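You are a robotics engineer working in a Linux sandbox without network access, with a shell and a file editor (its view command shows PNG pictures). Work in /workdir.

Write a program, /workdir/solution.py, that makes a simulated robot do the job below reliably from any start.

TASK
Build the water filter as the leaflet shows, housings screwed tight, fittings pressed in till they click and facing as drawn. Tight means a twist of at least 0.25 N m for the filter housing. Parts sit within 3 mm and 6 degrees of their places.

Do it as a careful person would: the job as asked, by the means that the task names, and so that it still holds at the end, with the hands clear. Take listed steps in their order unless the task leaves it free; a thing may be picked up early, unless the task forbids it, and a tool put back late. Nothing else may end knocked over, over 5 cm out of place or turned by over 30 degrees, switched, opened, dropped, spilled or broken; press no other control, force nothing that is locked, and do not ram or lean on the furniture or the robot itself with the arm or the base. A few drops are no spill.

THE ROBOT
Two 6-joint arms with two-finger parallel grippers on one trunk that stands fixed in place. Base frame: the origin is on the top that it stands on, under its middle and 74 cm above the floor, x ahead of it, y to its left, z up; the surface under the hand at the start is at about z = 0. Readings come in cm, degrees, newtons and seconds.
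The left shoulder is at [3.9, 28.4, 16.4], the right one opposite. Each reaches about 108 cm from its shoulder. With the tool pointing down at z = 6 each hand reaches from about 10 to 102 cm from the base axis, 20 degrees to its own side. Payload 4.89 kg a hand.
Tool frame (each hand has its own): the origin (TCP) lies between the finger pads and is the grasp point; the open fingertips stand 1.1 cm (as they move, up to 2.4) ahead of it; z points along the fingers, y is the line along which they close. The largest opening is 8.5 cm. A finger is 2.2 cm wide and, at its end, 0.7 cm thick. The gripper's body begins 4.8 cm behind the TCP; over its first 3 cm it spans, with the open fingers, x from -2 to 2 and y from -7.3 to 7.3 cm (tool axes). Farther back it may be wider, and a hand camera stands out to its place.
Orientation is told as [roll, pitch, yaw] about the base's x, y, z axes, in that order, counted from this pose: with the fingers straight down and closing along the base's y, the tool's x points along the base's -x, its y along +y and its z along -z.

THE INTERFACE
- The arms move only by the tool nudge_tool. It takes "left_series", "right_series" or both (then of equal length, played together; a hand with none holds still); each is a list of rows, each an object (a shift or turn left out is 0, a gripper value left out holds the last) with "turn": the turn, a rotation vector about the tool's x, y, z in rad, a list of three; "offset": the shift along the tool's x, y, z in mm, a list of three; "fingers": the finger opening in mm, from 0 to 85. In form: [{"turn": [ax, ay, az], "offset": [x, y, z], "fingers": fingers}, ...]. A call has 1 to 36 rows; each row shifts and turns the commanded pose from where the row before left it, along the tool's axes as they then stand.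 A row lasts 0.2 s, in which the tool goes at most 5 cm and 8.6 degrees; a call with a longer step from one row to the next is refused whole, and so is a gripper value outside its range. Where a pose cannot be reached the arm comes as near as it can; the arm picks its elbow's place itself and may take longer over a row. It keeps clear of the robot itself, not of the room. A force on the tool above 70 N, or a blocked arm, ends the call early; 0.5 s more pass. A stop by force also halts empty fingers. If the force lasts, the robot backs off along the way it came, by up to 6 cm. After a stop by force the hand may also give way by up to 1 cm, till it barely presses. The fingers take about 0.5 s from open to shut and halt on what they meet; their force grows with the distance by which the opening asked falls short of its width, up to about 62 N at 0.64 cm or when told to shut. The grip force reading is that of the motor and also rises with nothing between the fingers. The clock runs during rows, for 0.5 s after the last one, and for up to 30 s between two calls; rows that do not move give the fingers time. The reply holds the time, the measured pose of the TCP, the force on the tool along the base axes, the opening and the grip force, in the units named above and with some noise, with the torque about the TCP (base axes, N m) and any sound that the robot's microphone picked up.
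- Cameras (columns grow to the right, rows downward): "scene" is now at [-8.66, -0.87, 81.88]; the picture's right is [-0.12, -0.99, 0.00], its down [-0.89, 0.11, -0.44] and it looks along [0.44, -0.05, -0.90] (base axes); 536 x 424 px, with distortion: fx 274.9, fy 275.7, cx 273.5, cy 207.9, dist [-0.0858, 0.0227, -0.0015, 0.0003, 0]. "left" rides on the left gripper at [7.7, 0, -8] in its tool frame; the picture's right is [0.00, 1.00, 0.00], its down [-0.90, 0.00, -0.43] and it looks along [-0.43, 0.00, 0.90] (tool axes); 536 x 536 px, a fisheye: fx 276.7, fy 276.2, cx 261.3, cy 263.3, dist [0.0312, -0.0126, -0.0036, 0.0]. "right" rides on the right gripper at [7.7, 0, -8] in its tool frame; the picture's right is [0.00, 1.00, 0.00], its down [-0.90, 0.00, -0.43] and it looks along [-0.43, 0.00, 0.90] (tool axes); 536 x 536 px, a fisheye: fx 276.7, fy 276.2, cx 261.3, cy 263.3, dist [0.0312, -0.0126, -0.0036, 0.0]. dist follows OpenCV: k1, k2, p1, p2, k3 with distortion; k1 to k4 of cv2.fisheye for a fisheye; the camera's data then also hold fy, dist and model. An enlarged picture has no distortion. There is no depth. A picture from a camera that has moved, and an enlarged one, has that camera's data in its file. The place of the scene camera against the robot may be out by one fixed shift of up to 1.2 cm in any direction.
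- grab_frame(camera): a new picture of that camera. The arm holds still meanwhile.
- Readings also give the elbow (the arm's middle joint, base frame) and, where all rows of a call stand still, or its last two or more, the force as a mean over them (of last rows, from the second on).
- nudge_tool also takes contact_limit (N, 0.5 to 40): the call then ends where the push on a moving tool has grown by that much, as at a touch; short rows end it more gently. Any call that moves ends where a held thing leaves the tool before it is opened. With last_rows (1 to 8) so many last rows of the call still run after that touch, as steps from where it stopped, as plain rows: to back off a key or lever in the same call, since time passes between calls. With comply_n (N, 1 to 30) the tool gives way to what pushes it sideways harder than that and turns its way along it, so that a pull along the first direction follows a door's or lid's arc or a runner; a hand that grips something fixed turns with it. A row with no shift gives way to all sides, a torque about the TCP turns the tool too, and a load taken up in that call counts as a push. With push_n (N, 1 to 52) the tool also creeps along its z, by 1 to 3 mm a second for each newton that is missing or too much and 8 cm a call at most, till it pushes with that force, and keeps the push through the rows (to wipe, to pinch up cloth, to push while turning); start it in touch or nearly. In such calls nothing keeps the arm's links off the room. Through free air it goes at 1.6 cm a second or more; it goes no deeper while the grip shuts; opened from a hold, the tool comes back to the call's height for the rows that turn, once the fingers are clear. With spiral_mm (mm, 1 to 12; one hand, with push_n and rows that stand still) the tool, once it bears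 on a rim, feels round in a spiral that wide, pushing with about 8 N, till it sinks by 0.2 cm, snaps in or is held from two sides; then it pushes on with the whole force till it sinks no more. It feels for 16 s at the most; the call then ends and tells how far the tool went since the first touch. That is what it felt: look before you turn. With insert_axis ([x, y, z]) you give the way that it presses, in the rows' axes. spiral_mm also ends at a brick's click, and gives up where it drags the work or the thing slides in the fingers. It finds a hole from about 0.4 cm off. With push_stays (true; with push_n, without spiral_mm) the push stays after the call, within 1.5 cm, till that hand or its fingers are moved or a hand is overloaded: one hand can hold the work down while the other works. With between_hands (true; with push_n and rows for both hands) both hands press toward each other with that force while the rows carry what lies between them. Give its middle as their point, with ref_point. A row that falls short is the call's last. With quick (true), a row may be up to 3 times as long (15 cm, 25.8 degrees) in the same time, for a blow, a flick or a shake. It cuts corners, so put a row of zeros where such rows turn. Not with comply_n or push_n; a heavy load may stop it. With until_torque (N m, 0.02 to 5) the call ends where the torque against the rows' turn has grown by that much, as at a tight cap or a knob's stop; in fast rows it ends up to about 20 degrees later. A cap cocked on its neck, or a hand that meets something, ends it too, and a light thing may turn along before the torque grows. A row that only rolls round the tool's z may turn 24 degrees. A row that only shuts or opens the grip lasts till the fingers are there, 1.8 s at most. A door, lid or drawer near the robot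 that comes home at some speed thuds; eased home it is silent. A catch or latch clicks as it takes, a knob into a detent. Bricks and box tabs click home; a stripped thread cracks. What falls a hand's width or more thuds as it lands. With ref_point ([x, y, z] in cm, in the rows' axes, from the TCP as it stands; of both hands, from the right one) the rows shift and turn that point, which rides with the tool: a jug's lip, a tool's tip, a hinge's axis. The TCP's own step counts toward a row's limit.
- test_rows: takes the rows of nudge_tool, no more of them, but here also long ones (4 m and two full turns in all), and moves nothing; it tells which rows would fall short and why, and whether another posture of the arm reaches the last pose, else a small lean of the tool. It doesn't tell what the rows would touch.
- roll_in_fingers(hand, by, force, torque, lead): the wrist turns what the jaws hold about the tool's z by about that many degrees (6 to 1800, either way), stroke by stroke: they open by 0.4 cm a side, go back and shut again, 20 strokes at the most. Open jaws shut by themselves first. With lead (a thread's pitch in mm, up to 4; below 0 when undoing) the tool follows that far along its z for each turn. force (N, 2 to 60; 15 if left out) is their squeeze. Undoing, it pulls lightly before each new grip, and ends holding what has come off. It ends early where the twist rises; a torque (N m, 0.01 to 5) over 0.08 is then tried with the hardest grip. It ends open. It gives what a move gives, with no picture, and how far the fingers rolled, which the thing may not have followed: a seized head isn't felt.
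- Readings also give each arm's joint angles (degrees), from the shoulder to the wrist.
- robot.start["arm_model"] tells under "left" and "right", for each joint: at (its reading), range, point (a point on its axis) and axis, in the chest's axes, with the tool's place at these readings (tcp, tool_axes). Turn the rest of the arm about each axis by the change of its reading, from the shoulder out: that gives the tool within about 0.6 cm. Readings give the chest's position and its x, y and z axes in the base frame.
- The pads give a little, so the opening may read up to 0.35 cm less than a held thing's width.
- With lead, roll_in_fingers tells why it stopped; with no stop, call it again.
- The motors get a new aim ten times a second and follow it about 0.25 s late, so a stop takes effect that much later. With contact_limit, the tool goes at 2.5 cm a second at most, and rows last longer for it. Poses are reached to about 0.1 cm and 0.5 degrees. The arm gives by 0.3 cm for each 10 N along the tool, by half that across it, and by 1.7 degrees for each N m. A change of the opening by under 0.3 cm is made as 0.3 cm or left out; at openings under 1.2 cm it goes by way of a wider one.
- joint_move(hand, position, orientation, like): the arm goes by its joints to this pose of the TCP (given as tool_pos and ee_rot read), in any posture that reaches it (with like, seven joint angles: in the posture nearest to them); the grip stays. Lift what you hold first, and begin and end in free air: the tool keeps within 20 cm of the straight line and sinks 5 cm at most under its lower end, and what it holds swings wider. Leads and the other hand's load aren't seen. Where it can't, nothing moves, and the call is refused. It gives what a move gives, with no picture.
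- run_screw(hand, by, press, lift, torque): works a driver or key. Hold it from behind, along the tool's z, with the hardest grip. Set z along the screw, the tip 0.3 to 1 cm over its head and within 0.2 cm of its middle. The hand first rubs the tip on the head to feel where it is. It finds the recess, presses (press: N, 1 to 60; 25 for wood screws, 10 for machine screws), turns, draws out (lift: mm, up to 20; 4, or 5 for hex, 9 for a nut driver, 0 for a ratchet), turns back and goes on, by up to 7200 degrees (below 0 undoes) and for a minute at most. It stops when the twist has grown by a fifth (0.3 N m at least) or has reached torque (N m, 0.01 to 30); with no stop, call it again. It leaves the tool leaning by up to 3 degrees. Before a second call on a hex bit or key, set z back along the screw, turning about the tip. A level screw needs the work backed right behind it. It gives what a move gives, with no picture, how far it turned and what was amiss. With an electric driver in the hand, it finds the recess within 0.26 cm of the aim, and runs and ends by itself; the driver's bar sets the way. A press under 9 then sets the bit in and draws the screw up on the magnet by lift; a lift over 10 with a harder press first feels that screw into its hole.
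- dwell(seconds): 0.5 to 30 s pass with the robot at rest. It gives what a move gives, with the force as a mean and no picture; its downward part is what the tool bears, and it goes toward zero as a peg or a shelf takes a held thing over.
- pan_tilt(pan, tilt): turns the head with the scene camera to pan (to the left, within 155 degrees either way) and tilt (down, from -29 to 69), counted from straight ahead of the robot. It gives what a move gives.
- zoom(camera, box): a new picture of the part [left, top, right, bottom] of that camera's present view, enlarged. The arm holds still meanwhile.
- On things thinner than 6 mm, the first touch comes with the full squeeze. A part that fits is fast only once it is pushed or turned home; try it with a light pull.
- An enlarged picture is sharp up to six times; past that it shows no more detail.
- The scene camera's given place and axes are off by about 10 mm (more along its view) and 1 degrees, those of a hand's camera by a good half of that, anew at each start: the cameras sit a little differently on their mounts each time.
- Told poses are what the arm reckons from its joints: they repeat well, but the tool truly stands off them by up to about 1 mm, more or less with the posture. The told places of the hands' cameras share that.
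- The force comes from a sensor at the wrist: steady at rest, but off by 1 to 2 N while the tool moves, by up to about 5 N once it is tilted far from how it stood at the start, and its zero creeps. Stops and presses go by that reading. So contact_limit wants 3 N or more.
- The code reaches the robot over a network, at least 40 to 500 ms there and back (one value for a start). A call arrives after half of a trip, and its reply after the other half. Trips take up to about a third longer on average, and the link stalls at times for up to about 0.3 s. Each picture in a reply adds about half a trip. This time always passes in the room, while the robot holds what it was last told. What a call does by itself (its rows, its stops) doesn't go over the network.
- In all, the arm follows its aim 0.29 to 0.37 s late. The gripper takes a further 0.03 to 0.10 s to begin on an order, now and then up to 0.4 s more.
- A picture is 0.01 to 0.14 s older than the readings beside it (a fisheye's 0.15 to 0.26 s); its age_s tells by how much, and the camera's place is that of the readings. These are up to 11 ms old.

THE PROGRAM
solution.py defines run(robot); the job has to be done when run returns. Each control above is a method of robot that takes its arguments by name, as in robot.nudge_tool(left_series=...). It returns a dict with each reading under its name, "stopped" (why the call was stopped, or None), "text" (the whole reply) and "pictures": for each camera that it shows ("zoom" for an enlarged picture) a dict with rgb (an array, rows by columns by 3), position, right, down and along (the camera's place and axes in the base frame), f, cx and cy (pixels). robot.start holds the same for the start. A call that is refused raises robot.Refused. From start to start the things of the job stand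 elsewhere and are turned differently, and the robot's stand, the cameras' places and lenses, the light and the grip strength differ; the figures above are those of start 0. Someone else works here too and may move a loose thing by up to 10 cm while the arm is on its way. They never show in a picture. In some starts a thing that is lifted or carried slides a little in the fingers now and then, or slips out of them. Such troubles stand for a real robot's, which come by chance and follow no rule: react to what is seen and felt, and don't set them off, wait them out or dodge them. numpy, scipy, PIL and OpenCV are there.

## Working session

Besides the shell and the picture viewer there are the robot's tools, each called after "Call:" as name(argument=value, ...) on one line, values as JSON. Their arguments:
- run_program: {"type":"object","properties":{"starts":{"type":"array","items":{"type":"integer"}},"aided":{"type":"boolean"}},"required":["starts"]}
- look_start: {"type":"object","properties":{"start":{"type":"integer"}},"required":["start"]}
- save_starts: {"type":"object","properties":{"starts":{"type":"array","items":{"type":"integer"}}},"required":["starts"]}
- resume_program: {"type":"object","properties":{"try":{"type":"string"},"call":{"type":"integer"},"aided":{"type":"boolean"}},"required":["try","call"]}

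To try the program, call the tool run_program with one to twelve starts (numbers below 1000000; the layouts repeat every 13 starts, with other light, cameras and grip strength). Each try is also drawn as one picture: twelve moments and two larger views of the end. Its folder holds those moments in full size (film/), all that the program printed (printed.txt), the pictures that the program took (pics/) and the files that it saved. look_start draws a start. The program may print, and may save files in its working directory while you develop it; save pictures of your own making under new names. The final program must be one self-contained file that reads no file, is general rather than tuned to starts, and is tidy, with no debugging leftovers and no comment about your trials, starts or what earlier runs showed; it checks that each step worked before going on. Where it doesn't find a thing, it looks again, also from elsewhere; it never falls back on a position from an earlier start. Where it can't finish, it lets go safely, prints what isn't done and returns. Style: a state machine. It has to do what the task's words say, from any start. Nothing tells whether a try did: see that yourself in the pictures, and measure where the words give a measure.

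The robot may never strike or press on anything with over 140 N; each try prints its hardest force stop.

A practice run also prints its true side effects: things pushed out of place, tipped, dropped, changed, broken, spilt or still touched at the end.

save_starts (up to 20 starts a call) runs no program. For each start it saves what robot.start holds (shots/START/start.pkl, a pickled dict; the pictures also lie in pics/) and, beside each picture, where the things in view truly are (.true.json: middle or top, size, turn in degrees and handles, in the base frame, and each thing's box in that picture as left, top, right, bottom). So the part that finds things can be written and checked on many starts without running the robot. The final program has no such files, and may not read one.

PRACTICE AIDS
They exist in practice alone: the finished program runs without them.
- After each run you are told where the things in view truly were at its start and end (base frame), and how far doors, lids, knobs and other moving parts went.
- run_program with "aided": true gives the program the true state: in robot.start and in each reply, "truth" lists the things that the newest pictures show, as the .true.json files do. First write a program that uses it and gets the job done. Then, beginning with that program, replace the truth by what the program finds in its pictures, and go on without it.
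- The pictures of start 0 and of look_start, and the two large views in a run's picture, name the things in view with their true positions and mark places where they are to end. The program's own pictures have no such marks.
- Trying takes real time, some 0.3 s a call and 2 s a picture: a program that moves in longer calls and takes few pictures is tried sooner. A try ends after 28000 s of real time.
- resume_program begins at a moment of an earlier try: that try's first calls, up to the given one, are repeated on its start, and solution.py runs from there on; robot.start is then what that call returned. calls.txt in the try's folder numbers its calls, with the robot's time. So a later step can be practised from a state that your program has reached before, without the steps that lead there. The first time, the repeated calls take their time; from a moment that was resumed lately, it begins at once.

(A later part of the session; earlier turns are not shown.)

```bash
cd /workdir && cat src/35_finding.py src/40_arm.py
```

```text
# --------------------------------------------------------------------------- finding the parts

FOUND = 0.5
SPINS = np.array([flat_pose(0, 0, yaw) for yaw in range(0, 360, 15)])


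class Kind:
    """A sort of part.

    rests are the ways (tilt, spin about its own axis) in which it tends to lie, marks are (paint,
    points) on its outside, and lookalikes are moves in its own frame that hardly change its outline."""

    def __init__(self, name, shape, paint, count, rests, tint=None, marks=(), lookalikes=(),
                 is_round=True, reversible=False):
        self.name, self.shape, self.paint, self.count, self.tint = name, shape, paint, count, tint
        self.rests, self.marks, self.lookalikes = rests, marks, lookalikes
        self.is_round, self.reversible = is_round, reversible
        self.tolerance = float(np.clip(0.08 * shape.size, 0.2, 0.35))

    def resting(self, R):
        """The part turned by R, with its middle over the origin and its lowest point at height 0."""
        return pose(-np.r_[(R @ self.shape.centre)[:2], (self.shape.skin()[:, :3] @ R[2]).min()], R)

    def attitudes(self, any_way=False):
        """The attitudes that are worth a try in a search."""
        step = np.clip(np.degrees(3 * self.tolerance / self.shape.size), 10, 30) * (1.3 if any_way else 1)
        rests, found = self.rests, []
        if any_way:
            leans = np.linspace(0, 180, 1 + 2 * int(np.ceil(90 / step)))
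            rests = [(lean, spin) for lean in leans[leans <= (90 if self.reversible else 180)]
                     for spin in ([0] if self.is_round or lean % 180 == 0 else np.arange(0, 360, 45))]
        for lean, spin in rests:
            span = 180 if self.reversible and lean == 90 else 360
            count = max(1, round(span / step * (np.sin(np.radians(lean)) if self.is_round else 1)))
            found += [self.resting(turn(Z, yaw) @ turn(Y, lean) @ turn(Z, spin))
                      for yaw in np.linspace(0, span, count, endpoint=False)]
        return found

    def stances(self, T):
        """All poses that put the part just where T puts it."""
        if not self.is_round:
            return T[None]
        if tilt(T) > 1:
            T = T @ flat_pose(0, 0, angle_about(T[:3, 2], T[:3, 1], np.cross(Z, T[:3, 2])))
        ends = [T, T @ end_for_end(self.shape.centre)] if self.reversible and tilt(T) > 45 else [T]
        return np.concatenate([end @ SPINS for end in ends])

    def likeness(self, T, views, others):
        """How well the part at T fits the views: about 0.75 where it is, under 0.45 where it isn't."""
        on_edges, visible = agreement(self.shape, T, views, others, self.tint)
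        score = on_edges * min(1, 0.35 + painted(self.shape, T, views, self.paint, others)) * min(1, 0.6 + visible)
        for paint, points in self.marks:
            score *= min(1, 0.7 + 0.5 * painted(self.shape, T, views, paint, others, points))
        return score

    def score(self, T, views, others):
        """The likeness of a loose part, which cannot lie within the others."""
        return self.likeness(T, views, others) * (1 - clash((self.shape, T), others)) ** 2

    def refine(self, T, views, others):
        """The part that the views show near T."""
        slack = [2 * self.tolerance] * 3 + [np.degrees(2 * self.tolerance / self.shape.size)] * 3
        T = fit(self.shape, T, views, [self.tolerance, self.tolerance / 2, 0.1, 0.06, 0.04], slack, others, self.tint)
        return Thing(self, T, self.score(T, views, others))

    def best_reading(self, thing, views, others):
        """The thing, or the lookalike of it that fits better, set straight if it stands."""
        rivals = sorted((thing.T @ move for move in self.lookalikes), key=lambda T: -self.score(T, views, others))
        thing = max([thing] + [self.refine(T, views, others) for T in rivals[:3]], key=lambda t: t.score)
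        T = thing.T @ end_for_end(self.shape.centre) if self.reversible and tilt(thing.T) > 90 else thing.T
        if tilt(T) < 2 + 4 / self.shape.size:
            T = pivoted(T, swing(T[:3, 2], Z), carry(T, self.shape.centre))
            level = min((0, BOARD_TOP, RAIL_TOP, SLAB_TOP), key=lambda z: abs(z - T[2, 3]))
            if abs(level - T[2, 3]) < (0.35 if self.reversible else 0.1):
                T = raised(T, level - T[2, 3])
            T = fit(self.shape, T, views, [0.1, 0.05], (0.3, 0.3, 0, 0, 0, 3), others, self.tint)
        return Thing(self, T, thing.score)


class Thing:
    """One part, with the tool poses that failed on it. In the filter it has a seat, and may have been turned."""

    def __init__(self, kind, T, score):
        self.kind, self.T, self.score = kind, T, score
        self.failed, self.seat, self.turned = [], None, 0.0

    @property
    def centre(self):
        return carry(self.T, self.kind.shape.centre)

    @property
    def body(self):
        return self.kind.shape, self.T


def end_for_end(point, axis=Y, degrees=180):
    return pivoted(np.eye(4), turn(axis, degrees), np.array(point, float))


RED, BLUE, GREEN, DARK = (1, -0.8, -0.3), (-1, -0.3, 0.8), (-1, 0.4, -0.1), (-1, -1, -1)
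STANDING, LYING, UPSIDE_DOWN, DIAL = (0, 0), (90, 0), (180, 0), np.array([0, 0, 4.2])
KINDS = {kind.name: kind for kind in (
    Kind('gasket', GASKET, 'red', 3, [STANDING], RED, reversible=True),
    Kind('white cartridge', CARTRIDGE, 'white', 1, [STANDING, LYING], reversible=True),
    Kind('black cartridge', CARTRIDGE, 'black', 1, [STANDING, LYING], DARK, reversible=True),
    Kind('green cartridge', CARTRIDGE, 'green', 1, [STANDING, LYING], GREEN, reversible=True),
    Kind('plug', PLUG, 'blue', 3, [(lean, 0) for lean in (0, 20, 42, 65, 95, 122, 150, 180)], BLUE,
         lookalikes=[end_for_end((0, 0, 0.95), axis) for axis in (X, Y)]),
    Kind('housing', HOUSING, 'clear', 3, [STANDING, UPSIDE_DOWN, (80, 0), LYING, (100, 0)],
         lookalikes=[end_for_end(HOUSING.centre)]),
    Kind('gauge', GAUGE, 'any', 1, [STANDING, LYING, (90, 180)], is_round=False,
         marks=[('brass', ring(1.8 * Z, Z, 0.67)), ('white', ring(DIAL + 0.86 * X, X, 1.0))],
         lookalikes=[end_for_end(DIAL, X, a) @ flat_pose(0, 0, b) for a in range(0, 360, 15) for b in (0, 180)]),
    Kind('elbow', ELBOW, 'white', 1, [STANDING, (90, 90), (90, -90)], is_round=False,
         marks=[('bluish', ring((2.96, 0, 3.03), X, 0.61))], lookalikes=[end_for_end((0, 0, 3.03), X - Z)]),
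    Kind('knob', KNOB, 'blue', 1, [(lean, 0) for lean in range(0, 181, 30)], BLUE, lookalikes=[end_for_end(KNOB.centre)]),
    Kind('collar', COLLAR, 'metal', 1, [STANDING], reversible=True),
    Kind('spout', SPOUT, 'any', 1, [STANDING, (90, 90), (90, -90)], is_round=False))}


def clash(body, bodies):
    """The share of a body that lies in the table or in other bodies. A loose part counts as solid throughout."""
    shape, T = body
    points = carry(T, np.vstack([shape.skin()[:, :3], shape.core()]))
    depth = -points[:, 2]
    for other, place in bodies:
        depth = np.maximum(depth, -other.distance(carry(inverse(place), points), not len(other.boxes)))
    return np.clip((depth - 0.12) / 0.12, 0, 1).mean()


def resting_places(kind, world, views, centre, span):
    """Points near the centre, on the table, the boards and the base, over which the views show the part's paint."""
    shape, table = kind.shape, grid(centre[:2] - span, centre[:2] + span, 1.2 * kind.tolerance)
    on_board = (BOARD_TOP, RAIL_TOP) if shape.extent[2] < 0.6 else (BOARD_TOP + 0.1,)
    bare, places = np.ones(len(table), bool), []
    for T, half, heights in [(T, (12, 12), on_board) for T in world.boards.values()] + [(world.base, (17, 4.8), [SLAB_TOP])]:
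        outside = (np.abs(carry(inverse(T), table)[:, :2]) - half).max(axis=1)
        bare &= outside > -0.4 * shape.size
        places += [table[outside < 0.5] + Z * height for height in heights]
    places = np.vstack(places + [table[bare]])
    radius = shape.bore.min() + 0.2 if shape.bore.min() > 1 else 0.4 * shape.extent.min()
    heights = np.unique(np.round([carry(A, shape.centre)[2] for A in kind.attitudes()]))
    offsets = np.vstack([ring(z * Z, Z, radius)[::2] for z in heights])
    seen = sum(view.inside(view.project(places)).astype(int) for view in views)
    paint = sum(view.paint_plane(kind.paint).ravel()[view.indices(places, offsets)].max(axis=1) > 0.6 for view in views)
    return places[(seen >= 2) & (paint >= 2)]


def detect(wanted, world, zones, any_way=False, instead_of=None):
    """Looks for the wanted parts {kind: how many} in the zones (views, centre, span), and returns those found.

    instead_of is a known thing that is being looked for anew."""
    known, offers, found = world.bodies(instead_of) + world.room, [], []
    for (views, centre, span), (kind, count) in itertools.product(zones, wanted.items()):
        places = resting_places(kind, world, views, centre, span)
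        seeds = [instead_of.T] if instead_of else []
        if len(places):
            seeds += search(kind.shape, kind.paint, kind.attitudes(any_way), places, views, kind.tolerance, 6 + 6 * count)
        offers += [(kind.refine(T, views, known), views) for T in seeds if clash((kind.shape, T), known) < 0.5]
    while offers:
        best, views = max(offers, key=lambda offer: offer[0].score)
        thing = best.kind.best_reading(best, views, known)
        if thing.score < FOUND:
            break
        found.append(thing)
        known.append(thing.body)
        offers = [(other, views) for other, views in offers if other is not best and other.score > FOUND - 0.15
                  and sum(t.kind is other.kind for t in found) < wanted[other.kind]
                  and np.linalg.norm(other.centre - thing.centre) > 1.5]
        for other, views in offers:
            if np.linalg.norm(other.centre - thing.centre) < 15:
                other.score = other.kind.score(other.T, views, known)
    return found


# ------------------------------------------------------------------------------------ the arms

DOWN = np.diag([-1.0, 1.0, -1.0])
PAD_LENGTH, PAD_HALF_WIDTH, WIDEST = 3.75, 1.1, 8.5
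CAMERA_MOUNT = pose((7.7, 0, -8), np.array([[0, 1, 0], [-0.9015, 0, -0.4329], [-0.4329, 0, 0.9015]]).T)
ROW_SHIFT, ROW_TURN, ROWS_PER_CALL = 4.6, 8.2, 36


def fingertip(opening):
    """How far the fingertips stand ahead of the TCP."""
    return np.sqrt(5.715 ** 2 - (opening / 2 - 0.535) ** 2) - 3.265


def pad_marks(opening):
    """The lines of the finger pads that show sharply to the hand's own camera."""
    lines = np.array([[(1.1, 0.145, -3.6), (1.1, 0.145, -0.4)], [(1.1, 0.655, -3.4), (1.1, 0.655, -0.5)],
                      [(-1.1, 0, -3.5), (-1.1, 0, -0.5)], [(1.1, 0.1, -0.3), (1.1, 0.6, -0.3)],
                      [(1.1, 0.2, -3.69), (1.1, 0.6, -3.69)]]) + (0, opening / 2, fingertip(opening))
    return Shape(lines=np.vstack([lines, lines * (1, -1, 1)]), step=0.06)


class Gripper:
    """The gripper at one opening: as a shape that hides things, and as balls that may not touch any."""

    _known = {}

    @classmethod
    def at(cls, opening):
        opening = round(float(np.clip(opening, 0, WIDEST)) * 20) / 20
        if opening not in cls._known:
            cls._known[opening] = cls(opening)
        return cls._known[opening]

    def __init__(self, opening):
        y, tip = opening / 2, fingertip(opening)
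        knuckle, pivot = np.array([0, y + 0.8, tip - 4.5]), np.array([0, 1.3, -8.0])
        elbow = np.array([0, y + 2.75, tip - 5.25])
        crank = np.array([0, np.interp(opening, (0, 4, 8.5), (5.8, 6.3, 6.6)), -6.5 - 0.29 * opening])
        pad = [(x, y + dy, tip - dz, 0) for x in (-1.1, -0.37, 0.37, 1.1) for dy in (0, 0.7)
               for dz in (0, 0.55, 1.2, 2.0, 2.9, PAD_LENGTH)]
        finger = [(x, y + 1.35, tip - dz, 0) for x in (-0.8, 0, 0.8) for dz in (0.75, 1.5, 2.4, 3.3)]
        for start, end, count, spread in ((knuckle, pivot, 6, (-1.3, 0, 1.3)), (knuckle, elbow, 3, (-0.7, 0.7)),
                                          (elbow, crank, 5, (-0.6, 0.6))):
            for k, centre in enumerate(np.linspace(start, end, count)):
                finger += [np.r_[centre + X * x * (0.65 if k == 0 else 1), 0.65] for x in spread]
        finger += [(0, 1, -6.4, 1.6), (0, 2.4, -8.5, 2.1), (-3.9, 0.8, -9.9, 1.7), (-3.9, 0.8, -11.3, 1.7),
                   (8.2, 0.9, -10.2, 1.95), (2.3, 1.6, -11.7, 1.3), (-2.3, 1.6, -11.7, 1.3)]
        half = np.vstack([pad, finger])
        self.balls = np.vstack([half, half * (1, -1, 1, 1), [(5.3, 0, -12, 1)],
                                [(0, 0, z, 4) for z in (-13.5, -16, -19, -22)]])
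        self.hull = self.balls[(self.balls[:, 3] > 1) | (np.arange(len(self.balls)) % 3 == 0)]
        self.on_pad = np.zeros(len(self.balls), bool)
        self.on_pad[:len(pad)] = self.on_pad[len(half):len(half) + len(pad)] = True
        boxes = [box((-1.15, s * y, tip - PAD_LENGTH - 0.5), (1.15, s * (y + 1.4), tip)) for s in (-1, 1)]
        boxes.append(box((-2, -2.6, -11), (2, 2.6, -4.8)))
        tubes = [tube((a + X * x) * (1, s, 1), (b + X * x) * (1, s, 1), 0.75) for s in (-1, 1)
                 for a, b, x in ((knuckle, pivot, 1.25), (knuckle, pivot, 0), (knuckle, elbow, 0.7), (elbow, crank, 0.6))]
        self.shape = Shape(tubes, boxes)


class Trouble(Exception):
    """A step did not go as planned."""


class Link:
    """The line to the robot. It keeps the newest readings and counts the clicks that were heard."""

    def __init__(self, robot):
        self.robot, self.readings, self.clicks = robot, robot.start, 0

    def call(self, tool, **arguments):
        try:
            reply = getattr(self.robot, tool)(**arguments)
        except self.robot.Refused as refusal:
            raise Trouble(f'{tool} was refused: {refusal}') from refusal
        if 'left_tool_pos' in reply:
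            self.readings = reply
        self.clicks += any(sound in str(reply.get('heard')) for sound in ('snap', 'click'))
        return reply


class Arm:
    """One arm: its readings, its kinematics, and moves along given poses."""

    def __init__(self, link, side):
        self.link, self.side = link, side
        start = link.robot.start
        model, self.real = start['arm_model'][side], [0, 1, 3, 4, 5, 6]
        chest = pose(start['chest position'], np.array(start['chest axes']).T)
        self.points = carry(chest, model['point'])[self.real]
        self.axes = unit(np.array(model['axis'])[self.real] @ chest[:3, :3].T)
        self.zero, self.limits = np.array(model['at'])[self.real], np.array(model['range'])[self.real]
        self.home = chest @ pose(model['tcp'], Rotation.from_matrix(np.array(model['tool_axes']).T).as_matrix())
        p, a = self.points, self.axes
        self.wrist = p[5] + a[5] * ((p[4] - p[5]) @ a[5])
        self.roll_sense = np.sign(a[5] @ self.home[:3, 2])
        self.outward = 1 if side == 'left' else -1
        self.aim = self.T
        self.camera = Camera(side, start['pictures'][side])

    def reading(self, name):
        return np.array(self.link.readings[f'{self.side}_{name}'], float)

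    @property
    def T(self):
        return pose(self.reading('tool_pos'), Rotation.from_euler('xyz', self.reading('ee_rot'), True).as_matrix() @ DOWN)

    @property
    def q(self):
        return self.reading('joint angles')[self.real]

    @property
    def width(self):
        return float(self.reading('grip_width'))

    def joints(self, T, margin=4.0):
        """The joint angles for a tool pose in the arm's usual posture; None if it can't be taken."""
        p, a = self.points, self.axes
        G = T @ inverse(self.home)
        wrist = carry(G, self.wrist)
        out, offset = (wrist - p[0]) * (1, 1, 0), (self.wrist - p[0]) @ a[1]
        if np.linalg.norm(out) < abs(offset) + 3:
            return None
        lean = np.degrees(np.arccos(offset / np.linalg.norm(out)))
        t0 = angle_about(a[0], a[1], out) - lean * np.sign(angle_about(a[0], a[1], self.wrist - p[0]))
        back = turn(a[0], -t0)
        wrist, R = p[0] + back @ (wrist - p[0]), back @ G[:3, :3]
        hinge = np.cross(a[1], R @ a[5])
        if np.linalg.norm(hinge) < 0.25:
            return None
        bend = angle_about(a[1], a[4], unit(hinge) * np.sign(a[4] @ np.cross(a[1], a[5])))
        level = turn(a[1], bend)
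        t4 = angle_about(a[4], a[5], level.T @ R @ a[5])
        t5 = angle_about(a[5], a[4], turn(a[4], -t4) @ level.T @ R @ a[4])
        upper, fore, span = (v - a[1] * (v @ a[1]) for v in
                             (p[2] - p[1], p[3] - p[2], wrist + level @ (p[3] - self.wrist) - p[1]))
        cos = (span @ span - upper @ upper - fore @ fore) / (2 * np.linalg.norm(upper) * np.linalg.norm(fore))
        if abs(cos) > 0.97:
            return None
        rest = angle_about(a[1], upper, fore)
        fold = np.sign(rest) * np.degrees(np.arccos(cos)) - rest
        t1 = angle_about(a[1], upper + turn(a[1], fold) @ fore, span)
        q = self.zero + [t0, t1, fold * np.sign(a[2] @ a[1]), (bend - t1 - fold) * np.sign(a[3] @ a[1]), t4, t5]
        middle = self.limits.mean(axis=1)
        q = middle + wrap(q - middle)
        return q if ((q > self.limits[:, 0] + margin) & (q < self.limits[:, 1] - margin)).all() else None

    def bones(self, q):
        """The links as (start, end, radius), from the foot to the wrist."""
        p, frames, G = self.points, [], np.eye(4)
        for point, axis, degrees in zip(p, self.axes, q - self.zero):
            G = G @ pivoted(np.eye(4), turn(axis, degrees), point)
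            frames.append(G)
        shoulder, elbow, forearm, hinge, wrist = (carry(frames[k], v) for k, v in
                                                  ((0, p[1]), (1, p[2]), (2, p[3]), (3, p[4]), (4, self.wrist)))
        upper = carry(frames[1], p[2] + self.axes[1] * ((p[1] - p[2]) @ self.axes[1]))
        return [(p[0] * (1, 1, 0), p[0], 7.0), (p[0], shoulder, 7.0), (shoulder, upper, 6.0), (upper, elbow, 6.5),
                (elbow, forearm, 4.6), (forearm, hinge, 4.6), (hinge - 0.15 * (wrist - hinge), wrist, 4.6)]

    def links(self, q):
        return Shape([tube(a - r * unit(b - a), b + r * unit(b - a), r) for a, b, r in self.bones(q)]), np.eye(4)

    def pieces(self):
        """The arm and its gripper as they now stand, as (shape, pose)."""
        return [self.links(self.q), (Gripper.at(self.width).shape, self.T)]

    def rolled(self, T, last_joint):
        """T turned about the tool's z so that the last joint stands at that angle."""
        q = self.joints(T, -6)
        return None if q is None else T @ flat_pose(0, 0, (last_joint - q[5]) * self.roll_sense)

    def line(self, A, B, spacing=1.5):
        """Poses along the straight way from A to B, on which the last joint stays within its range."""
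        qa, qb = self.joints(A, -6), self.joints(B, -6)
        if qa is None or qb is None:
            return None
        lean = turn_vector(swing(A[:3, 2], B[:3, 2]))
        n = int(max(np.linalg.norm(B[:3, 3] - A[:3, 3]) / spacing, np.linalg.norm(lean) / 2.5,
                    abs(qb[5] - qa[5]) / 2.5)) + 1
        poses = []
        for s in np.arange(1, n) / n:
            R = Rotation.from_rotvec(lean * s, True).as_matrix() @ A[:3, :3]
            poses.append(self.rolled(pose(A[:3, 3] + s * (B[:3, 3] - A[:3, 3]), R), qa[5] + s * (qb[5] - qa[5])))
            if poses[-1] is None:
                return None
        return poses + [B]

    def rows(self, poses, opening=None):
        rows, last = [], self.aim
        for T in poses:
            step = inverse(last) @ T
            rows.append({'offset': (10 * step[:3, 3]).tolist(), 'turn': np.radians(turn_vector(step[:3, :3])).tolist()})
            if opening is not None:
                rows[-1]['fingers'] = 10 * float(np.clip(opening, 0, WIDEST))
            last = T
        return rows

    def play(self, poses, opening=None, **options):
        """Moves through the poses, one row each. Returns why it ended early, or None."""
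        for k in range(0, len(poses), ROWS_PER_CALL):
            batch = poses[k:k + ROWS_PER_CALL]
            reply = self.link.call('nudge_tool', **{self.side + '_series': self.rows(batch, opening)}, **options)
            stopped = reply['stopped'] or ('out of reach' if 'out of reach' in reply['text'] else None)
            self.aim = self.T if stopped or 'push_n' in options else batch[-1]
            if stopped:
                return stopped
        return None

    def straight(self, T, stride=2.5, rest=0, **options):
        """A short straight move, followed by `rest` rows of standing still."""
        A = self.aim
        spin = turn_vector(A[:3, :3].T @ T[:3, :3])
        n = int(max(np.linalg.norm(T[:3, 3] - A[:3, 3]) / stride, np.linalg.norm(spin) / ROW_TURN)) + 1
        poses = [pose(A[:3, 3] + s * (T[:3, 3] - A[:3, 3]), A[:3, :3] @ Rotation.from_rotvec(spin * s, True).as_matrix())
                 for s in np.arange(1, n + 1) / n]
        return self.play(poses + [T] * rest, **options)

    def feel(self, T, force, stride=0.5):
        """Moves straight towards T until the tool meets that force. Returns how far from T it ended."""
        self.straight(T, stride, contact_limit=force)
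        return np.linalg.norm(self.T[:3, 3] - T[:3, 3])

    def settle(self, T):
        """Moves to a pose close by in free air, and makes up for what the readings show to be left over."""
        for _ in range(3):
            self.aim = self.T
            error = inverse(self.aim) @ T
            if np.linalg.norm(error[:3, 3]) < 0.03 and np.linalg.norm(turn_vector(error[:3, :3])) < 0.2:
                break
            if self.straight(T, rest=1):
                raise Trouble('the hand met something while taking aim')

    def spin(self, degrees, step, **options):
        """Rolls the tool about its own axis. Returns why it ended early, or None."""
        angles = np.linspace(0, degrees, 2 + int(abs(degrees) / step))[1:]
        for k in range(0, len(angles), ROWS_PER_CALL):
            start = self.aim @ flat_pose(0, 0, -angles[k - 1] if k else 0)
            stopped = self.play([start @ flat_pose(0, 0, a) for a in angles[k:k + ROWS_PER_CALL]], **options)
            if stopped:
                return stopped
        return None

    def fingers(self, opening):
        self.play([self.aim], opening)


def bone_balls(bones):
    return np.vstack([np.c_[np.linspace(a, b, n), np.full(n, r)] for a, b, r in bones
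                      for n in [2 + int(np.linalg.norm(b - a) / r + 0.01)]])


def bone_gap(balls, bones):
    """The least distance between balls and bones."""
    start, end, radius = (np.array(v) for v in zip(*bones))
    span, sight = end - start, balls[:, None, :3] - start
    part = np.clip((sight * span).sum(axis=2) / (span * span).sum(axis=1), 0, 1)
    return (np.linalg.norm(sight - part[..., None] * span, axis=2) - radius - balls[:, 3:]).min()


def paced(start, poses, strides):
    """Picks from closely spaced poses those that make rows of at most the given strides."""
    rows, last = [], start
    for T, ahead, stride in zip(poses, poses[1:], strides):
        step = inverse(last) @ ahead
        if np.linalg.norm(step[:3, 3]) > stride or np.linalg.norm(turn_vector(step[:3, :3])) > ROW_TURN:
            rows.append(T)
            last = T
    return rows + poses[-1:]
```

```bash
cd /workdir && cat src/50_motion.py src/60_plan.py
```

```text
# ------------------------------------------------------------------------ moving among things

MAST = Shape([tube((0, 0, 0), (0, 0, 5), 5.0), tube((-3.5, 0, 10), (-11, 0, 80), 3.0)], [box((-8, -2.5, 4), (3, 2.5, 13))])
UNSEEN = Shape(boxes=[box((23, -60, 0), (60, 60, 19))])
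GRIPPER_COVER = Shape([tube((2, 0, -24), (2, 0, 4), 10)])
WAY_MARGIN, LINK_MARGIN = 1.8, 2.0
CLEAR_SIGHT = turn(Y, -12) @ Z


def share_in_sight(eye, shape, T, bodies):
    points = carry(T, shape.skin()[::max(1, len(shape.skin()) // 24), :3])
    hidden = np.zeros(len(points), bool)
    for other, place in bodies:
        back = inverse(place)
        hidden |= other.first_hit(carry(back, eye), carry(back, points)) < 0.98
    return 1 - hidden.mean()


class World:
    """What is known about the table: the filter base, the boards, the parts, and the room around."""

    def __init__(self):
        self.base, self.leaflet, self.boards, self.things, self.room = None, None, {}, [], []

    def bodies(self, *without):
        fixed = [(BOARDS[side], T) for side, T in self.boards.items()] + [(BASE, self.base)]
        return fixed + [thing.body for thing in self.things if thing not in without]

    def loose(self, kind=None):
        return [thing for thing in self.things if not thing.seat and kind in (None, thing.kind)]

    def missing(self):
        """How many parts of each kind have no known place."""
        counts = {kind: kind.count - sum(thing.kind is kind for thing in self.things) for kind in KINDS.values()}
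        return {kind: count for kind, count in counts.items() if count}

    def move_base(self, T):
        """Takes a new pose for the base, and with it for the parts that sit in it."""
        for thing in self.things:
            if thing.seat:
                thing.T = T @ inverse(self.base) @ thing.T
        self.base = T

    def set_room(self, *covers):
        """Shuts off the leaflet's stand, what lies well beyond the leaflet and the boards, and the covers."""
        left, right = max(self.boards['left'][1, 3] + 27, 56), self.boards['right'][1, 3] - 45
        walls = [box((-50, left, 0), (100, 120, 150)), box((-50, -120, 0), (100, right, 150)),
                 box((self.leaflet[0, 3] + 18, -120, 0), (120, 120, 150))]
        self.room = [(Shape(boxes=[box((-1, -22.5, -2), (16, 22.5, 31))]), self.leaflet)]
        self.room += [(shape, np.eye(4)) for shape in (Shape(boxes=walls), *covers)]


class Hand(Arm):
    """An arm that finds its own way among the things, with or without a load.

    Only one hand works at a time; the other one waits in its parking place."""

    def __init__(self, link, side, world):
        super().__init__(link, side)
        self.world, self.other = world, None
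        self.held, self.grip, self.held_width = None, None, 0.0
        self.parking = pose((48, 36 * self.outward, 46), DOWN)
        self.parked = [self.links(self.joints(self.parking)), (GRIPPER_COVER, self.parking)]

    def link_gaps(self, poses, margin=2):
        """How far the arm keeps from the room and the robot at each pose; None if one can't be taken."""
        hull, links, own = Gripper.at(WIDEST).hull, [], []
        for T, gripper in zip(poses, posed(hull, poses)):
            q = self.joints(T, margin)
            if q is None:
                return None
            bones = self.bones(q)
            links.append(np.vstack([bone_balls(bones[2:]), gripper]))
            own.append(min(bone_gap(gripper, bones[:3] + bones[4:5]), bone_gap(bone_balls(bones[5:]), bones[:3])))
        links = np.array(links)
        links_only = gaps(links[:, :-len(hull)], self.world.bodies(self.held)).min(axis=1)
        room = gaps(links, self.world.room + [(MAST, np.eye(4))] + self.other.parked, table=False).min(axis=1)
        return np.minimum(np.minimum(own, links_only), room)

    def can_take(self, poses):
        found = self.link_gaps(poses, 5)
        return found is not None and found.min() >= LINK_MARGIN

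    def tool_gaps(self, poses):
        """How far the gripper and its load keep from the things at each pose."""
        balls = Gripper.at(self.width).balls
        if self.held:
            balls = np.vstack([balls, posed(self.held.kind.shape.skin(), [self.grip])[0]])
        return gaps(posed(balls, poses), self.world.bodies(self.held) + self.world.room).min(axis=1)

    @staticmethod
    def corners(A, B):
        """Lists of corners for a way from A to B, the low and direct ones first."""
        low, high = sorted((A[2, 3], B[2, 3]))
        yield []
        for height in np.r_[np.arange(low + 3, high, 4), high + np.array([0, 2.5, 5, 8, 12, 16, 21, 27])]:
            if height < 52:
                yield [raised(T, height - T[2, 3]) for T in (A, B) if T[2, 3] < height]
        for height, x in itertools.product((24, 34, 42), (32, 40, 48)):
            start, end = (raised(T, max(height, high) - T[2, 3]) for T in (A, B))
            yield [start, shifted(start, X * (x - A[0, 3])), shifted(end, X * (x - B[0, 3])), end]

    def routes(self, A, B):
        """Clear ways from A to B, each as the poses of its rows. The later ones begin or end with a sidestep."""
        ends, link_ends = self.tool_gaps([A, B]), self.link_gaps([A, B], -6)
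        if link_ends is None:
            return
        link_need = min(LINK_MARGIN, link_ends.min() - 0.3)

        def rows(stops):
            found = []
            for start, end in zip(stops, stops[1:]):
                poses = self.line(start, end)
                if poses is None:
                    return None
                places, free = np.array(poses)[:, :3, 3], self.tool_gaps(poses)
                need = np.minimum(*(gap - 0.15 + 0.15 * np.linalg.norm(places - T[:3, 3], axis=1) for gap, T in zip(ends, (A, B))))
                links = self.link_gaps(poses) if (free >= np.minimum(need, WAY_MARGIN)).all() else None
                if links is None or links.min() < link_need:
                    return None
                found += paced(start, poses, np.clip(1.2 * np.minimum(free, links + 0.5), 1.5, ROW_SHIFT))
            return found

        def sidesteps(T):
            return [backed(T, 5), backed(T, 11)] + [shifted(T, step) for step in ring(2 * Z, Z, 6)[::2]]

        for head, tail in itertools.chain([([A], [B])], (([A, T], [B]) for T in sidesteps(A)), (([A], [T, B]) for T in sidesteps(B))):
            if rows(head) is not None and rows(tail) is not None:
                yield from filter(None, (rows(head + via + tail) for via in self.corners(head[-1], tail[0])))

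    def travel(self, T, patience=4, guarded=True):
        """Goes to T by a clear way, feeling its way at a low end. Returns False, without moving, if there is none."""
        self.aim = self.T
        for rows in itertools.islice(self.routes(self.aim, T), patience):
            probe = [rows[k] for k in np.unique(np.linspace(0, len(rows) - 1, ROWS_PER_CALL).round().astype(int))]
            if 'fall short' not in self.link.call('test_rows', **{self.side + '_series': self.rows(probe)})['text']:
                near = [T[2, 3] < 20 and np.linalg.norm((row - T)[:3, 3]) < 6 for row in rows].count(True)
                stopped = (self.play(rows[:-near]) or self.play(rows[-near:] + [T], contact_limit=12) if near and guarded
                           else self.play(rows + [T] * 2))
                if stopped:
                    raise Trouble(f'the move ended early: {stopped}')
                return True
        return False

    def go(self, T):
        if not self.travel(T, 12):
            raise Trouble('there is no clear way')

    def park(self):
        if np.linalg.norm(self.T[:3, 3] - self.parking[:3, 3]) > 1:
            self.go(self.parking)

    def has_load(self):
        return self.held is not None and self.width > self.held_width - 0.3

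    def let_go(self, spare, distance):
        """Opens the fingers by `spare` and draws the hand back along its own axis."""
        self.fingers(max(self.width, self.held_width if self.held else 0) + spare)
        self.held = None
        self.straight(backed(self.aim, distance), 1.0, rest=1)

    def picture(self, point, width):
        """An enlarged picture of what lies round the point."""
        part = self.camera.box_around(self.T @ CAMERA_MOUNT, point, width)
        reply = self.link.call('zoom', camera=self.side, box=part)
        if self.held:
            self.held.T = self.T @ self.grip
        return View(self.camera, reply['pictures']['zoom'], self.pieces() + self.other.pieces())

    def look(self, point, distance, width, count, earlier=(), subject=None, rolling=0.0):
        """Adds pictures of the point to the earlier views, each from another side, until there are `count`.

        With a subject (shape, pose, bodies around it), it prefers places from which little of that is
        hidden; with `rolling`, places in which the camera is rolled differently."""
        views = list(earlier)
        for _ in range(count - len(views)):
            offers, now = [], self.q
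            for lean, azimuth in [(0, 0)] + [(18, a) for a in range(0, 360, 60)] + [(34, a) for a in range(0, 360, 30)]:
                sight = turn(Z, azimuth) @ turn(Y, lean) @ -Z
                worth = min([angle(sight, point - view.eye) for view in views] + [45]) if views else -0.5 * lean
                worth += 70 * share_in_sight(point - distance * sight, *subject) if subject else 0
                for roll, more in itertools.product(range(0, 360, 45), (0, 8)):
                    R = turn(Z, roll) @ DOWN
                    R = swing(R @ CLEAR_SIGHT, sight) @ R
                    T = pose(point - (distance + more) * sight - R @ CAMERA_MOUNT[:3, 3], R)
                    q = self.joints(T, 10)
                    if q is not None:
                        novelty = min([angle(R[:, 1], view.T[:3, 0]) for view in views] + [120])
                        effort = 0.07 * np.abs(q - now).max() + 0.1 * angle(R[:, 2], -Z) + 2 * more
                        offers.append((effort - worth - rolling * novelty, len(offers), T))
            clear = (T for _, _, T in sorted(offers) if self.tool_gaps([T])[0] > 3 and self.can_take([T]))
            if not any(self.travel(T, guarded=False) for T in itertools.islice(clear, 6)):
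                raise Trouble('there is no place to look from')
            views.append(self.picture(point, width))
        return views


# ------------------------------------------------------------------- choosing grasps and places

STEEPEST, LIFT, LET_GO = 72, 3.2, 0.7
MOVE_COST, GUESS = 1.0, 0.2
ANY_LEAN, BITES = (0, 15, 30, 38, 45, 52, 60, 75, 90), (0.15, 0.4, 0.8, 1.2)


def pinch(point, closing, width, line, leans=ANY_LEAN, bites=BITES, cost=0.0):
    """Where the pads may bear on a part: along the line through the point. The tool leans from the
    part's axis by one of the leans, and its fingertips pass the point by one of the bites."""
    return np.array(point, float), closing, width, line, leans, bites, cost


PINCHES = {
    GASKET: [pinch((0, 2.32, 0.35), Y, 0.72, 0.15 * Z, [0], [0.24])],
    CARTRIDGE: [pinch((0, 0, z), Y, 3.3, 1.3 * Z, cost=cost) for z, cost in ((7.2, 0), (5.5, 0.1))],
    PLUG: [pinch((0, 0, 1.75), Y, 1.58, 0.55 * Z, bites=(0.0, 0.2, 0.45)),
           pinch((0, 0, 0.95), Y, 2.98, 0.15 * Z, (0, 30, 45, 60, 75, 90, 105, 120, 135), (0.25, 0.5), 0.3)],
    HOUSING: [pinch((0, 0, z), Y, 5.3, 1.3 * Z, leans, cost=cost) for z, leans, cost in
              ((8.2, ANY_LEAN, 0), (6.0, ANY_LEAN, 0.1), (1.5, (120, 135, 150), 0.3))],
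    GAUGE: [pinch(DIAL, X, 1.7, 1.2 * Z, (0, 15, 30), (0.4, 0.9)), pinch(DIAL, Y, 3.78, 0.8 * X, cost=0.2),
            *(pinch(DIAL, turn(X, slant) @ Y, 3.78, 0.8 * X, (45, 60, 75, 90), (0.15, 0.6), 0.4) for slant in (-50, -25, 25, 50)),
            pinch((0, 0, 3.05), Z, 6.09, 0.3 * Y, (0, 15, 30, 45, 135, 150, 165, 180), (0.3, 0.55), 0.5),
            pinch((0, 0, 1.15), Y, 1.32, 0.6 * Z, (60, 75, 90, 105, 120), (0.3, 0.55), 0.6)],
    ELBOW: [pinch((0, 0, 2.9), Y, 2.0, 1.0 * Z, ANY_LEAN + (105, 120)),
            pinch((1.04, 0, 3.03), X, 4.08, 0.55 * Z, ANY_LEAN + (105, 120), (0.25, 0.5), 0.2),
            pinch((0, 0, 1.5), X, 2.0, 0.3 * Z, (60, 75, 90, 105, 120), (0.3, 0.6), 0.4),
            pinch((2.2, 0, 3.03), Z, 1.58, 0.6 * X, (45, 60, 75, 90), (0.3, 0.6), 0.4),
            pinch((0, 0, 2.1), Z, 4.2, 0.4 * Y, (45, 60, 75, 90, 105, 120, 135), (0.3, 0.6), 0.4)],
    KNOB: [pinch((0, 0, 1.2), Y, 2.44, 0.65 * Z, ANY_LEAN + (120, 135), (0.15, 0.4, 0.65))],
    COLLAR: [pinch((0, 0, 0.55), Y, 3.3, 0.4 * Z, (0, 10, 20, 45), (0.15, 0.35))],
    SPOUT: [pinch((0.55, 0, 13.6), Y, 1.0, 1.2 * Z, (0, 15), [1.2]), pinch((0, 0, 9), X, 1.0, 1.3 * Z, (45, 60), cost=0.5)]}


class Grasp:
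    """The tool's pose in a part's frame, the width between the pads there, how poor the hold is,
    and how far back along its axis the hand is clear of the part."""

    _known = {}

    def __init__(self, G, width, cost=0.0, approach=3.0):
        self.G, self.width, self.cost, self.approach = G, width, cost, approach

    @classmethod
    def all_of(cls, kind):
        if kind.shape not in cls._known:
            cls._known[kind.shape] = [grasp for each in PINCHES[kind.shape] for grasp in cls.of_pinch(kind, *each)]
        return cls._known[kind.shape]

    @classmethod
    def of_pinch(cls, kind, point, closing, width, line, leans, bites, cost):
        body = np.vstack([kind.shape.skin()[:, :3], kind.shape.creases()[:, :3]])
        contact, length = point + np.linspace(-1, 1, 21)[:, None] * line, 2 * np.linalg.norm(line)
        leans = sorted({sign * lean for lean in leans for sign in ([1] if kind.is_round else [1, -1])})
        upright, tip = unit(np.cross(closing, np.cross(closing, Z)) if closing[2] < 1 else -X), fingertip(width)
        for lean, bite, side, y in itertools.product(leans, bites, (0, -0.55, 0.55), (closing, -closing)):
            z = turn(closing, lean) @ upright
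            G = pose(point + side * np.cross(y, z) + (bite - tip) * z, np.array([np.cross(y, z), y, z]).T)
            touching, part = carry(inverse(G), contact), carry(inverse(G), body)
            held = length * np.mean((np.abs(touching[:, 0]) < 0.95) & (touching[:, 2] < tip - 0.05))
            if ((lean or not side) and held >= min(0.65, 0.75 * length)
                    and Gripper.at(width + 0.4).shape.distance(part).min() > 0.13):
                yield cls(G, width, cost + 0.5 * max(0, 1 - held / min(length, 2.0)) + 0.2 * abs(side),
                          max(3.0, tip + 0.8 - part[np.abs(part[:, 0]) < 1.6, 2].min()))

    def askew(self):
        """Poorer grasps close to this one. A loose part turns to fit the pads as they shut."""
        tips = np.array([0, 0, fingertip(self.width) - 0.3])
        return [Grasp(self.G @ backed(pivoted(np.eye(4), turn(X, a) @ turn(Z, b), tips), back), self.width + 0.1,
                      self.cost + 0.6 + 0.02 * (abs(a) + abs(b)) + back, self.approach)
                for a, b, back in itertools.product((-12, 0, 12), (-12, 0, 12), (0, 0.25)) if a or b or back]


class Seat:
    """A place for a part, on the base, a board or the table.

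    The part meets the seat's mouth at the height `mouth` over its place. It has to come down straight
    from the height `shaft` on, and comes to rest at the height `landing`. `fit` tells what then makes it
    fast: 'hook' (and press), 'push', 'click' or 'screw'."""

    def __init__(self, name, kind, support, T, mouth, shaft=0.0, landing=0.0, fit=None, any_yaw=False, cost=0.0):
        self.name, self.kind, self.support, self.T = name, KINDS[kind], support, T
        self.mouth, self.shaft, self.landing, self.fit = mouth, max(shaft, mouth), landing, fit
        self.any_yaw, self.cost = any_yaw, cost

    def frame(self, world):
        return {'base': world.base, 'table': np.eye(4), **world.boards}[self.support]

    def poses(self):
        """The poses on the support, differing in more than a round part's spin, that put a part in this seat."""
        if not self.any_yaw or (self.kind.is_round and tilt(self.T) < 1):
            return self.T[None]
        middle = pose(self.T[:3, 3] if tilt(self.T) < 1 else carry(self.T, self.kind.shape.centre))
        return middle @ SPINS[::2] @ inverse(middle) @ self.T


def assembly():
    """The seats in the base, in the leaflet's order."""
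    def stage(kind, z, mouth, **more):
        return [Seat(f'{kind.format(colour)} at the {colour} dot', kind.format(colour), 'base', pose((x, 0, z)), mouth, **more)
                for colour, x in STAGES.items()]

    def fitting(kind, port, z, mouth, yaw=0, fit='click'):
        return [Seat(kind, kind, 'base', flat_pose(*PORTS[port], yaw, z), mouth, fit=fit)]

    return (stage('gasket', SLAB_TOP, 1.8, landing=2.0, fit='hook') + stage('{} cartridge', SLAB_TOP, 1.8)
            + stage('plug', 10.9, 0.8, fit='push') + stage('housing', 3.68, 1.32, shaft=9.6, landing=0.95, fit='screw')
            + fitting('gauge', 'gauge', 3.4, 1.2, -90) + fitting('elbow', 'elbow', 3.4, 1.2, 180)
            + fitting('knob', 'knob', 3.84, 1.21) + fitting('collar', 'spout', SLAB_TOP, 1.4, fit=None)
            + fitting('spout', 'spout', 3.0, 1.6))


HOLDERS = [Seat('holder', kind, side, pose(place), mouth, any_yaw=True) for kind, side, place, mouth in (
    ('plug', 'left', (-0.2, -7.8, 1.2), 0.8), ('plug', 'left', (-0.2, 0, 1.2), 0.8), ('plug', 'left', (-0.2, 7.8, 1.2), 0.8),
    ('elbow', 'right', (-7.8, 6, 1.4), 1.2), ('gauge', 'right', (-7.8, 0, 1.4), 1.2), ('spout', 'right', (-0.5, 6.8, 1.0), 2.6))]
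STEADY = {  # how a part may be left on the table: (tilt, spin, cost)
    GASKET: [(0, 0, 0)], COLLAR: [(0, 0, 0)], PLUG: [(41, 0, 0.2)],
    **dict.fromkeys((CARTRIDGE, HOUSING, KNOB), [(0, 0, 0), (90, 0, 0.8)]),
    GAUGE: [(90, 0, 0), (90, 180, 0)], ELBOW: [(90, 90, 0), (90, -90, 0)], SPOUT: [(90, 90, 0), (90, -90, 0)]}


def roomy_places(world, thing):
    """Up to four points on the table with room for the thing and a hand."""
    places = grid((22, -42), (52, 42), 2, 1.0)
    room = gaps(np.pad(places, ((0, 0), (0, 1))), world.bodies(thing) + world.room, 9, table=False)
    found = []
    for k in np.argsort(0.08 * np.linalg.norm(places - (40, 0, 0), axis=1) - room):
        if room[k] > min(thing.kind.shape.size + 0.5, 7) and all(np.linalg.norm(places[k] - old) > 11 for old in found):
            found.append(places[k] * (1, 1, 0))
    return found[:4]


def stopovers(world, thing):
    """Seats in which a part may be set down for a new grasp: free holders, and roomy places on the table."""
    kind, taken = thing.kind, [other.body for other in world.things if other is not thing]
    seats = [seat for seat in HOLDERS if seat.kind is kind and clash((kind.shape, seat.frame(world) @ seat.T), taken) < 0.02]
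    return seats + [Seat('table', kind.name, 'table', shifted(kind.resting(turn(Y, lean) @ turn(Z, spin)), place), 0.0,
                         any_yaw=True, cost=cost)
                    for place in roomy_places(world, thing) for lean, spin, cost in STEADY[kind.shape]]


class Move:
    """How a hand takes a thing, which stands at `source`, and in which pose on a seat's support it leaves it."""

    def __init__(self, cost, hand, grasp, source, opening, seat, target):
        self.cost, self.hand, self.grasp, self.source, self.opening = cost, hand, grasp, source, opening
        self.seat, self.target = seat, target


def lean_cost(downward):
    """What it costs to lean the tool, from the downward share of its axis."""
    lean = np.degrees(np.arccos(np.clip(downward, -1, 1)))
    return np.where(lean < STEEPEST, 0.5 * (lean / 40) ** 2, np.inf)


def crowding(poses, opening, bodies):
    """How badly the gripper is hemmed in at each pose; infinite where it would touch something."""
    gripper = Gripper.at(opening)
    free = gaps(posed(gripper.balls, poses), bodies, 1.5)
    short = np.clip(1 - free / np.where(gripper.on_pad, 0.5, 1.2), 0, None)
    cost = 1.2 * short.max(axis=1) ** 2 + 0.02 * (short ** 2).sum(axis=1)
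    return np.where((free > np.where(gripper.on_pad, 0.06, 0.25)).all(axis=1), cost, np.inf)


def station(hand, thing, stances, grasp, spare, rise, shunned=()):
    """The best of a thing's stances in which to take or leave it: (cost, index); the index is None if none will do.

    The hand comes or goes along its own axis when open by `spare`, and straight up by `rise` when shut."""
    bodies, poses = hand.world.bodies(thing) + hand.world.room, stances @ grasp.G
    cost = lean_cost(-poses[:, 2, 2]) + 0.0008 * np.degrees(np.arccos(np.clip(poses[:, :3, 0] @ hand.aim[:3, 0], -1, 1)))
    for P in shunned:
        cost += 1.5 * (np.abs(poses[:, :3, :3] - P[:3, :3]).max(axis=(1, 2)) < 0.45)
    for k in np.flatnonzero(np.isfinite(cost)):
        cost[k] += np.inf if hand.joints(poses[k]) is None else 0
    worst = np.zeros(len(poses))
    for more, back, up in ((spare, 0, 0), (0, 0, 0), (spare, grasp.approach / 2, 0), (spare, grasp.approach, 0),
                           (0, 0, rise / 3), (0, 0, 2 * rise / 3), (0, 0, rise)):
        left = np.flatnonzero(np.isfinite(cost + worst))
        if len(left):
            moved = [raised(backed(P, back), up) for P in poses[left]]
            worst[left] = np.maximum(worst[left], crowding(moved, grasp.width + more, bodies))
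    for k in np.argsort(cost + worst):
        if not np.isfinite(cost[k] + worst[k]):
            break
        if hand.can_take([poses[k], backed(poses[k], grasp.approach), raised(poses[k], rise)]):
            return cost[k] + worst[k], k
    return np.inf, None


def askew_grasps(world, thing):
    """The askew grasps that have the most room round a hemmed-in thing."""
    stances, bodies, offers = thing.kind.stances(thing.T), world.bodies(thing) + world.room, []
    for grasp in Grasp.all_of(thing.kind):
        steep = stances[(stances @ grasp.G)[:, 2, 2] < -0.6]
        offers += [(near.cost + crowding(steep @ near.G, near.width + LET_GO, bodies).min(), near)
                   for near in (grasp.askew() if len(steep) else ())]
    return [grasp for cost, grasp in sorted(offers, key=lambda offer: offer[0])[:120] if np.isfinite(cost)]


class Planner:
    """Finds the cheapest chain of up to three moves that brings a thing to a goal seat.

    A table holds the cost of every hold (hand, grasp) at every stop (seat, stances); stop 0 is where
    the thing is. It starts with guesses, and only the entries on the best chain are worked out."""

    def __init__(self, hands, thing, goal, more_grasps=(), in_hand=None):
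        self.thing, self.world, kind = thing, hands[0].world, thing.kind
        self.holds = [in_hand] * bool(in_hand) + list(itertools.product(hands, [*Grasp.all_of(kind), *more_grasps]))
        self.stops = [(None, kind.stances(thing.T))] + [(seat, seat.frame(self.world) @ kind.stances(T))
                                                        for seat in [goal] + stopovers(self.world, thing) for T in seat.poses()]
        self.is_goal = np.array([seat is goal for seat, _ in self.stops])
        self.fees = np.array([seat.cost if seat else np.inf for seat, _ in self.stops])
        self.dues = np.array([grasp.cost + MOVE_COST + 0.3 * (hand.outward * thing.centre[1] < 0) for hand, grasp in self.holds])
        axes = np.array([grasp.G[:3, 2] for _, grasp in self.holds])
        self.table = np.array([lean_cost(-stances[:, 2, :3] @ axes.T).min(axis=0) for _, stances in self.stops]).T + GUESS
        self.worked = {}
        if in_hand:
            self.table[:, 0] = np.inf
            self.table[0, 0], self.worked[0, 0] = 0, (0, 0)

    def best_chain(self):
        """The cost of the chain that looks best, and its entries (hold, stop), two for each move."""
        onward, layers = np.where(self.is_goal, self.fees, np.inf), []
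        for _ in range(3):
            holding = (self.table + onward).min(axis=1) + self.dues
            layers.append((onward, holding))
            onward = np.where(self.is_goal, 0, (self.table + holding[:, None]).min(axis=0)) + self.fees
        chain, stop = [], 0
        for onward, holding in reversed(layers):
            if not self.is_goal[stop]:
                hold = (self.table[:, stop] + holding).argmin()
                chain += [(hold, stop), (hold, (self.table[hold] + onward).argmin())]
                stop = chain[-1][1]
        return (self.table[:, 0] + layers[-1][1]).min(), chain

    def work_out(self, hold, stop):
        (hand, grasp), (seat, stances) = self.holds[hold], self.stops[stop]
        rise, landing = (seat.shaft - seat.landing + 1.5, seat.landing) if seat else (LIFT, 0)
        best = (np.inf, None, None)
        for spare, penalty in [(LET_GO, 0)] if self.is_goal[stop] else [(1.6, 0), (LET_GO, 0.3)]:
            if best[0] > self.table[hold, stop] - GUESS + penalty:
                cost, index = station(hand, self.thing, pose(Z * landing) @ stances, grasp, spare, rise,
                                      () if seat else self.thing.failed)
                best = min(best, (cost + penalty, index, spare), key=lambda entry: entry[0])
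        self.table[hold, stop], self.worked[hold, stop] = best[0], best[1:]

    def first_move(self, dearest=np.inf):
        """The first move of the best chain, or None if there is no chain that costs less than `dearest`."""
        for _ in range(4000):
            cost, chain = self.best_chain()
            if cost >= dearest:
                break
            guessed = [entry for entry in chain[:1] + chain[::-1] if entry not in self.worked]
            if not guessed:
                (hand, grasp), (seat, targets) = self.holds[chain[0][0]], self.stops[chain[1][1]]
                (source, spare), (target, _) = self.worked[chain[0]], self.worked[chain[1]]
                return Move(cost, hand, grasp, self.stops[0][1][source], grasp.width + spare, seat,
                            inverse(seat.frame(self.world)) @ targets[target])
            self.work_out(*guessed[0])
        return None
```

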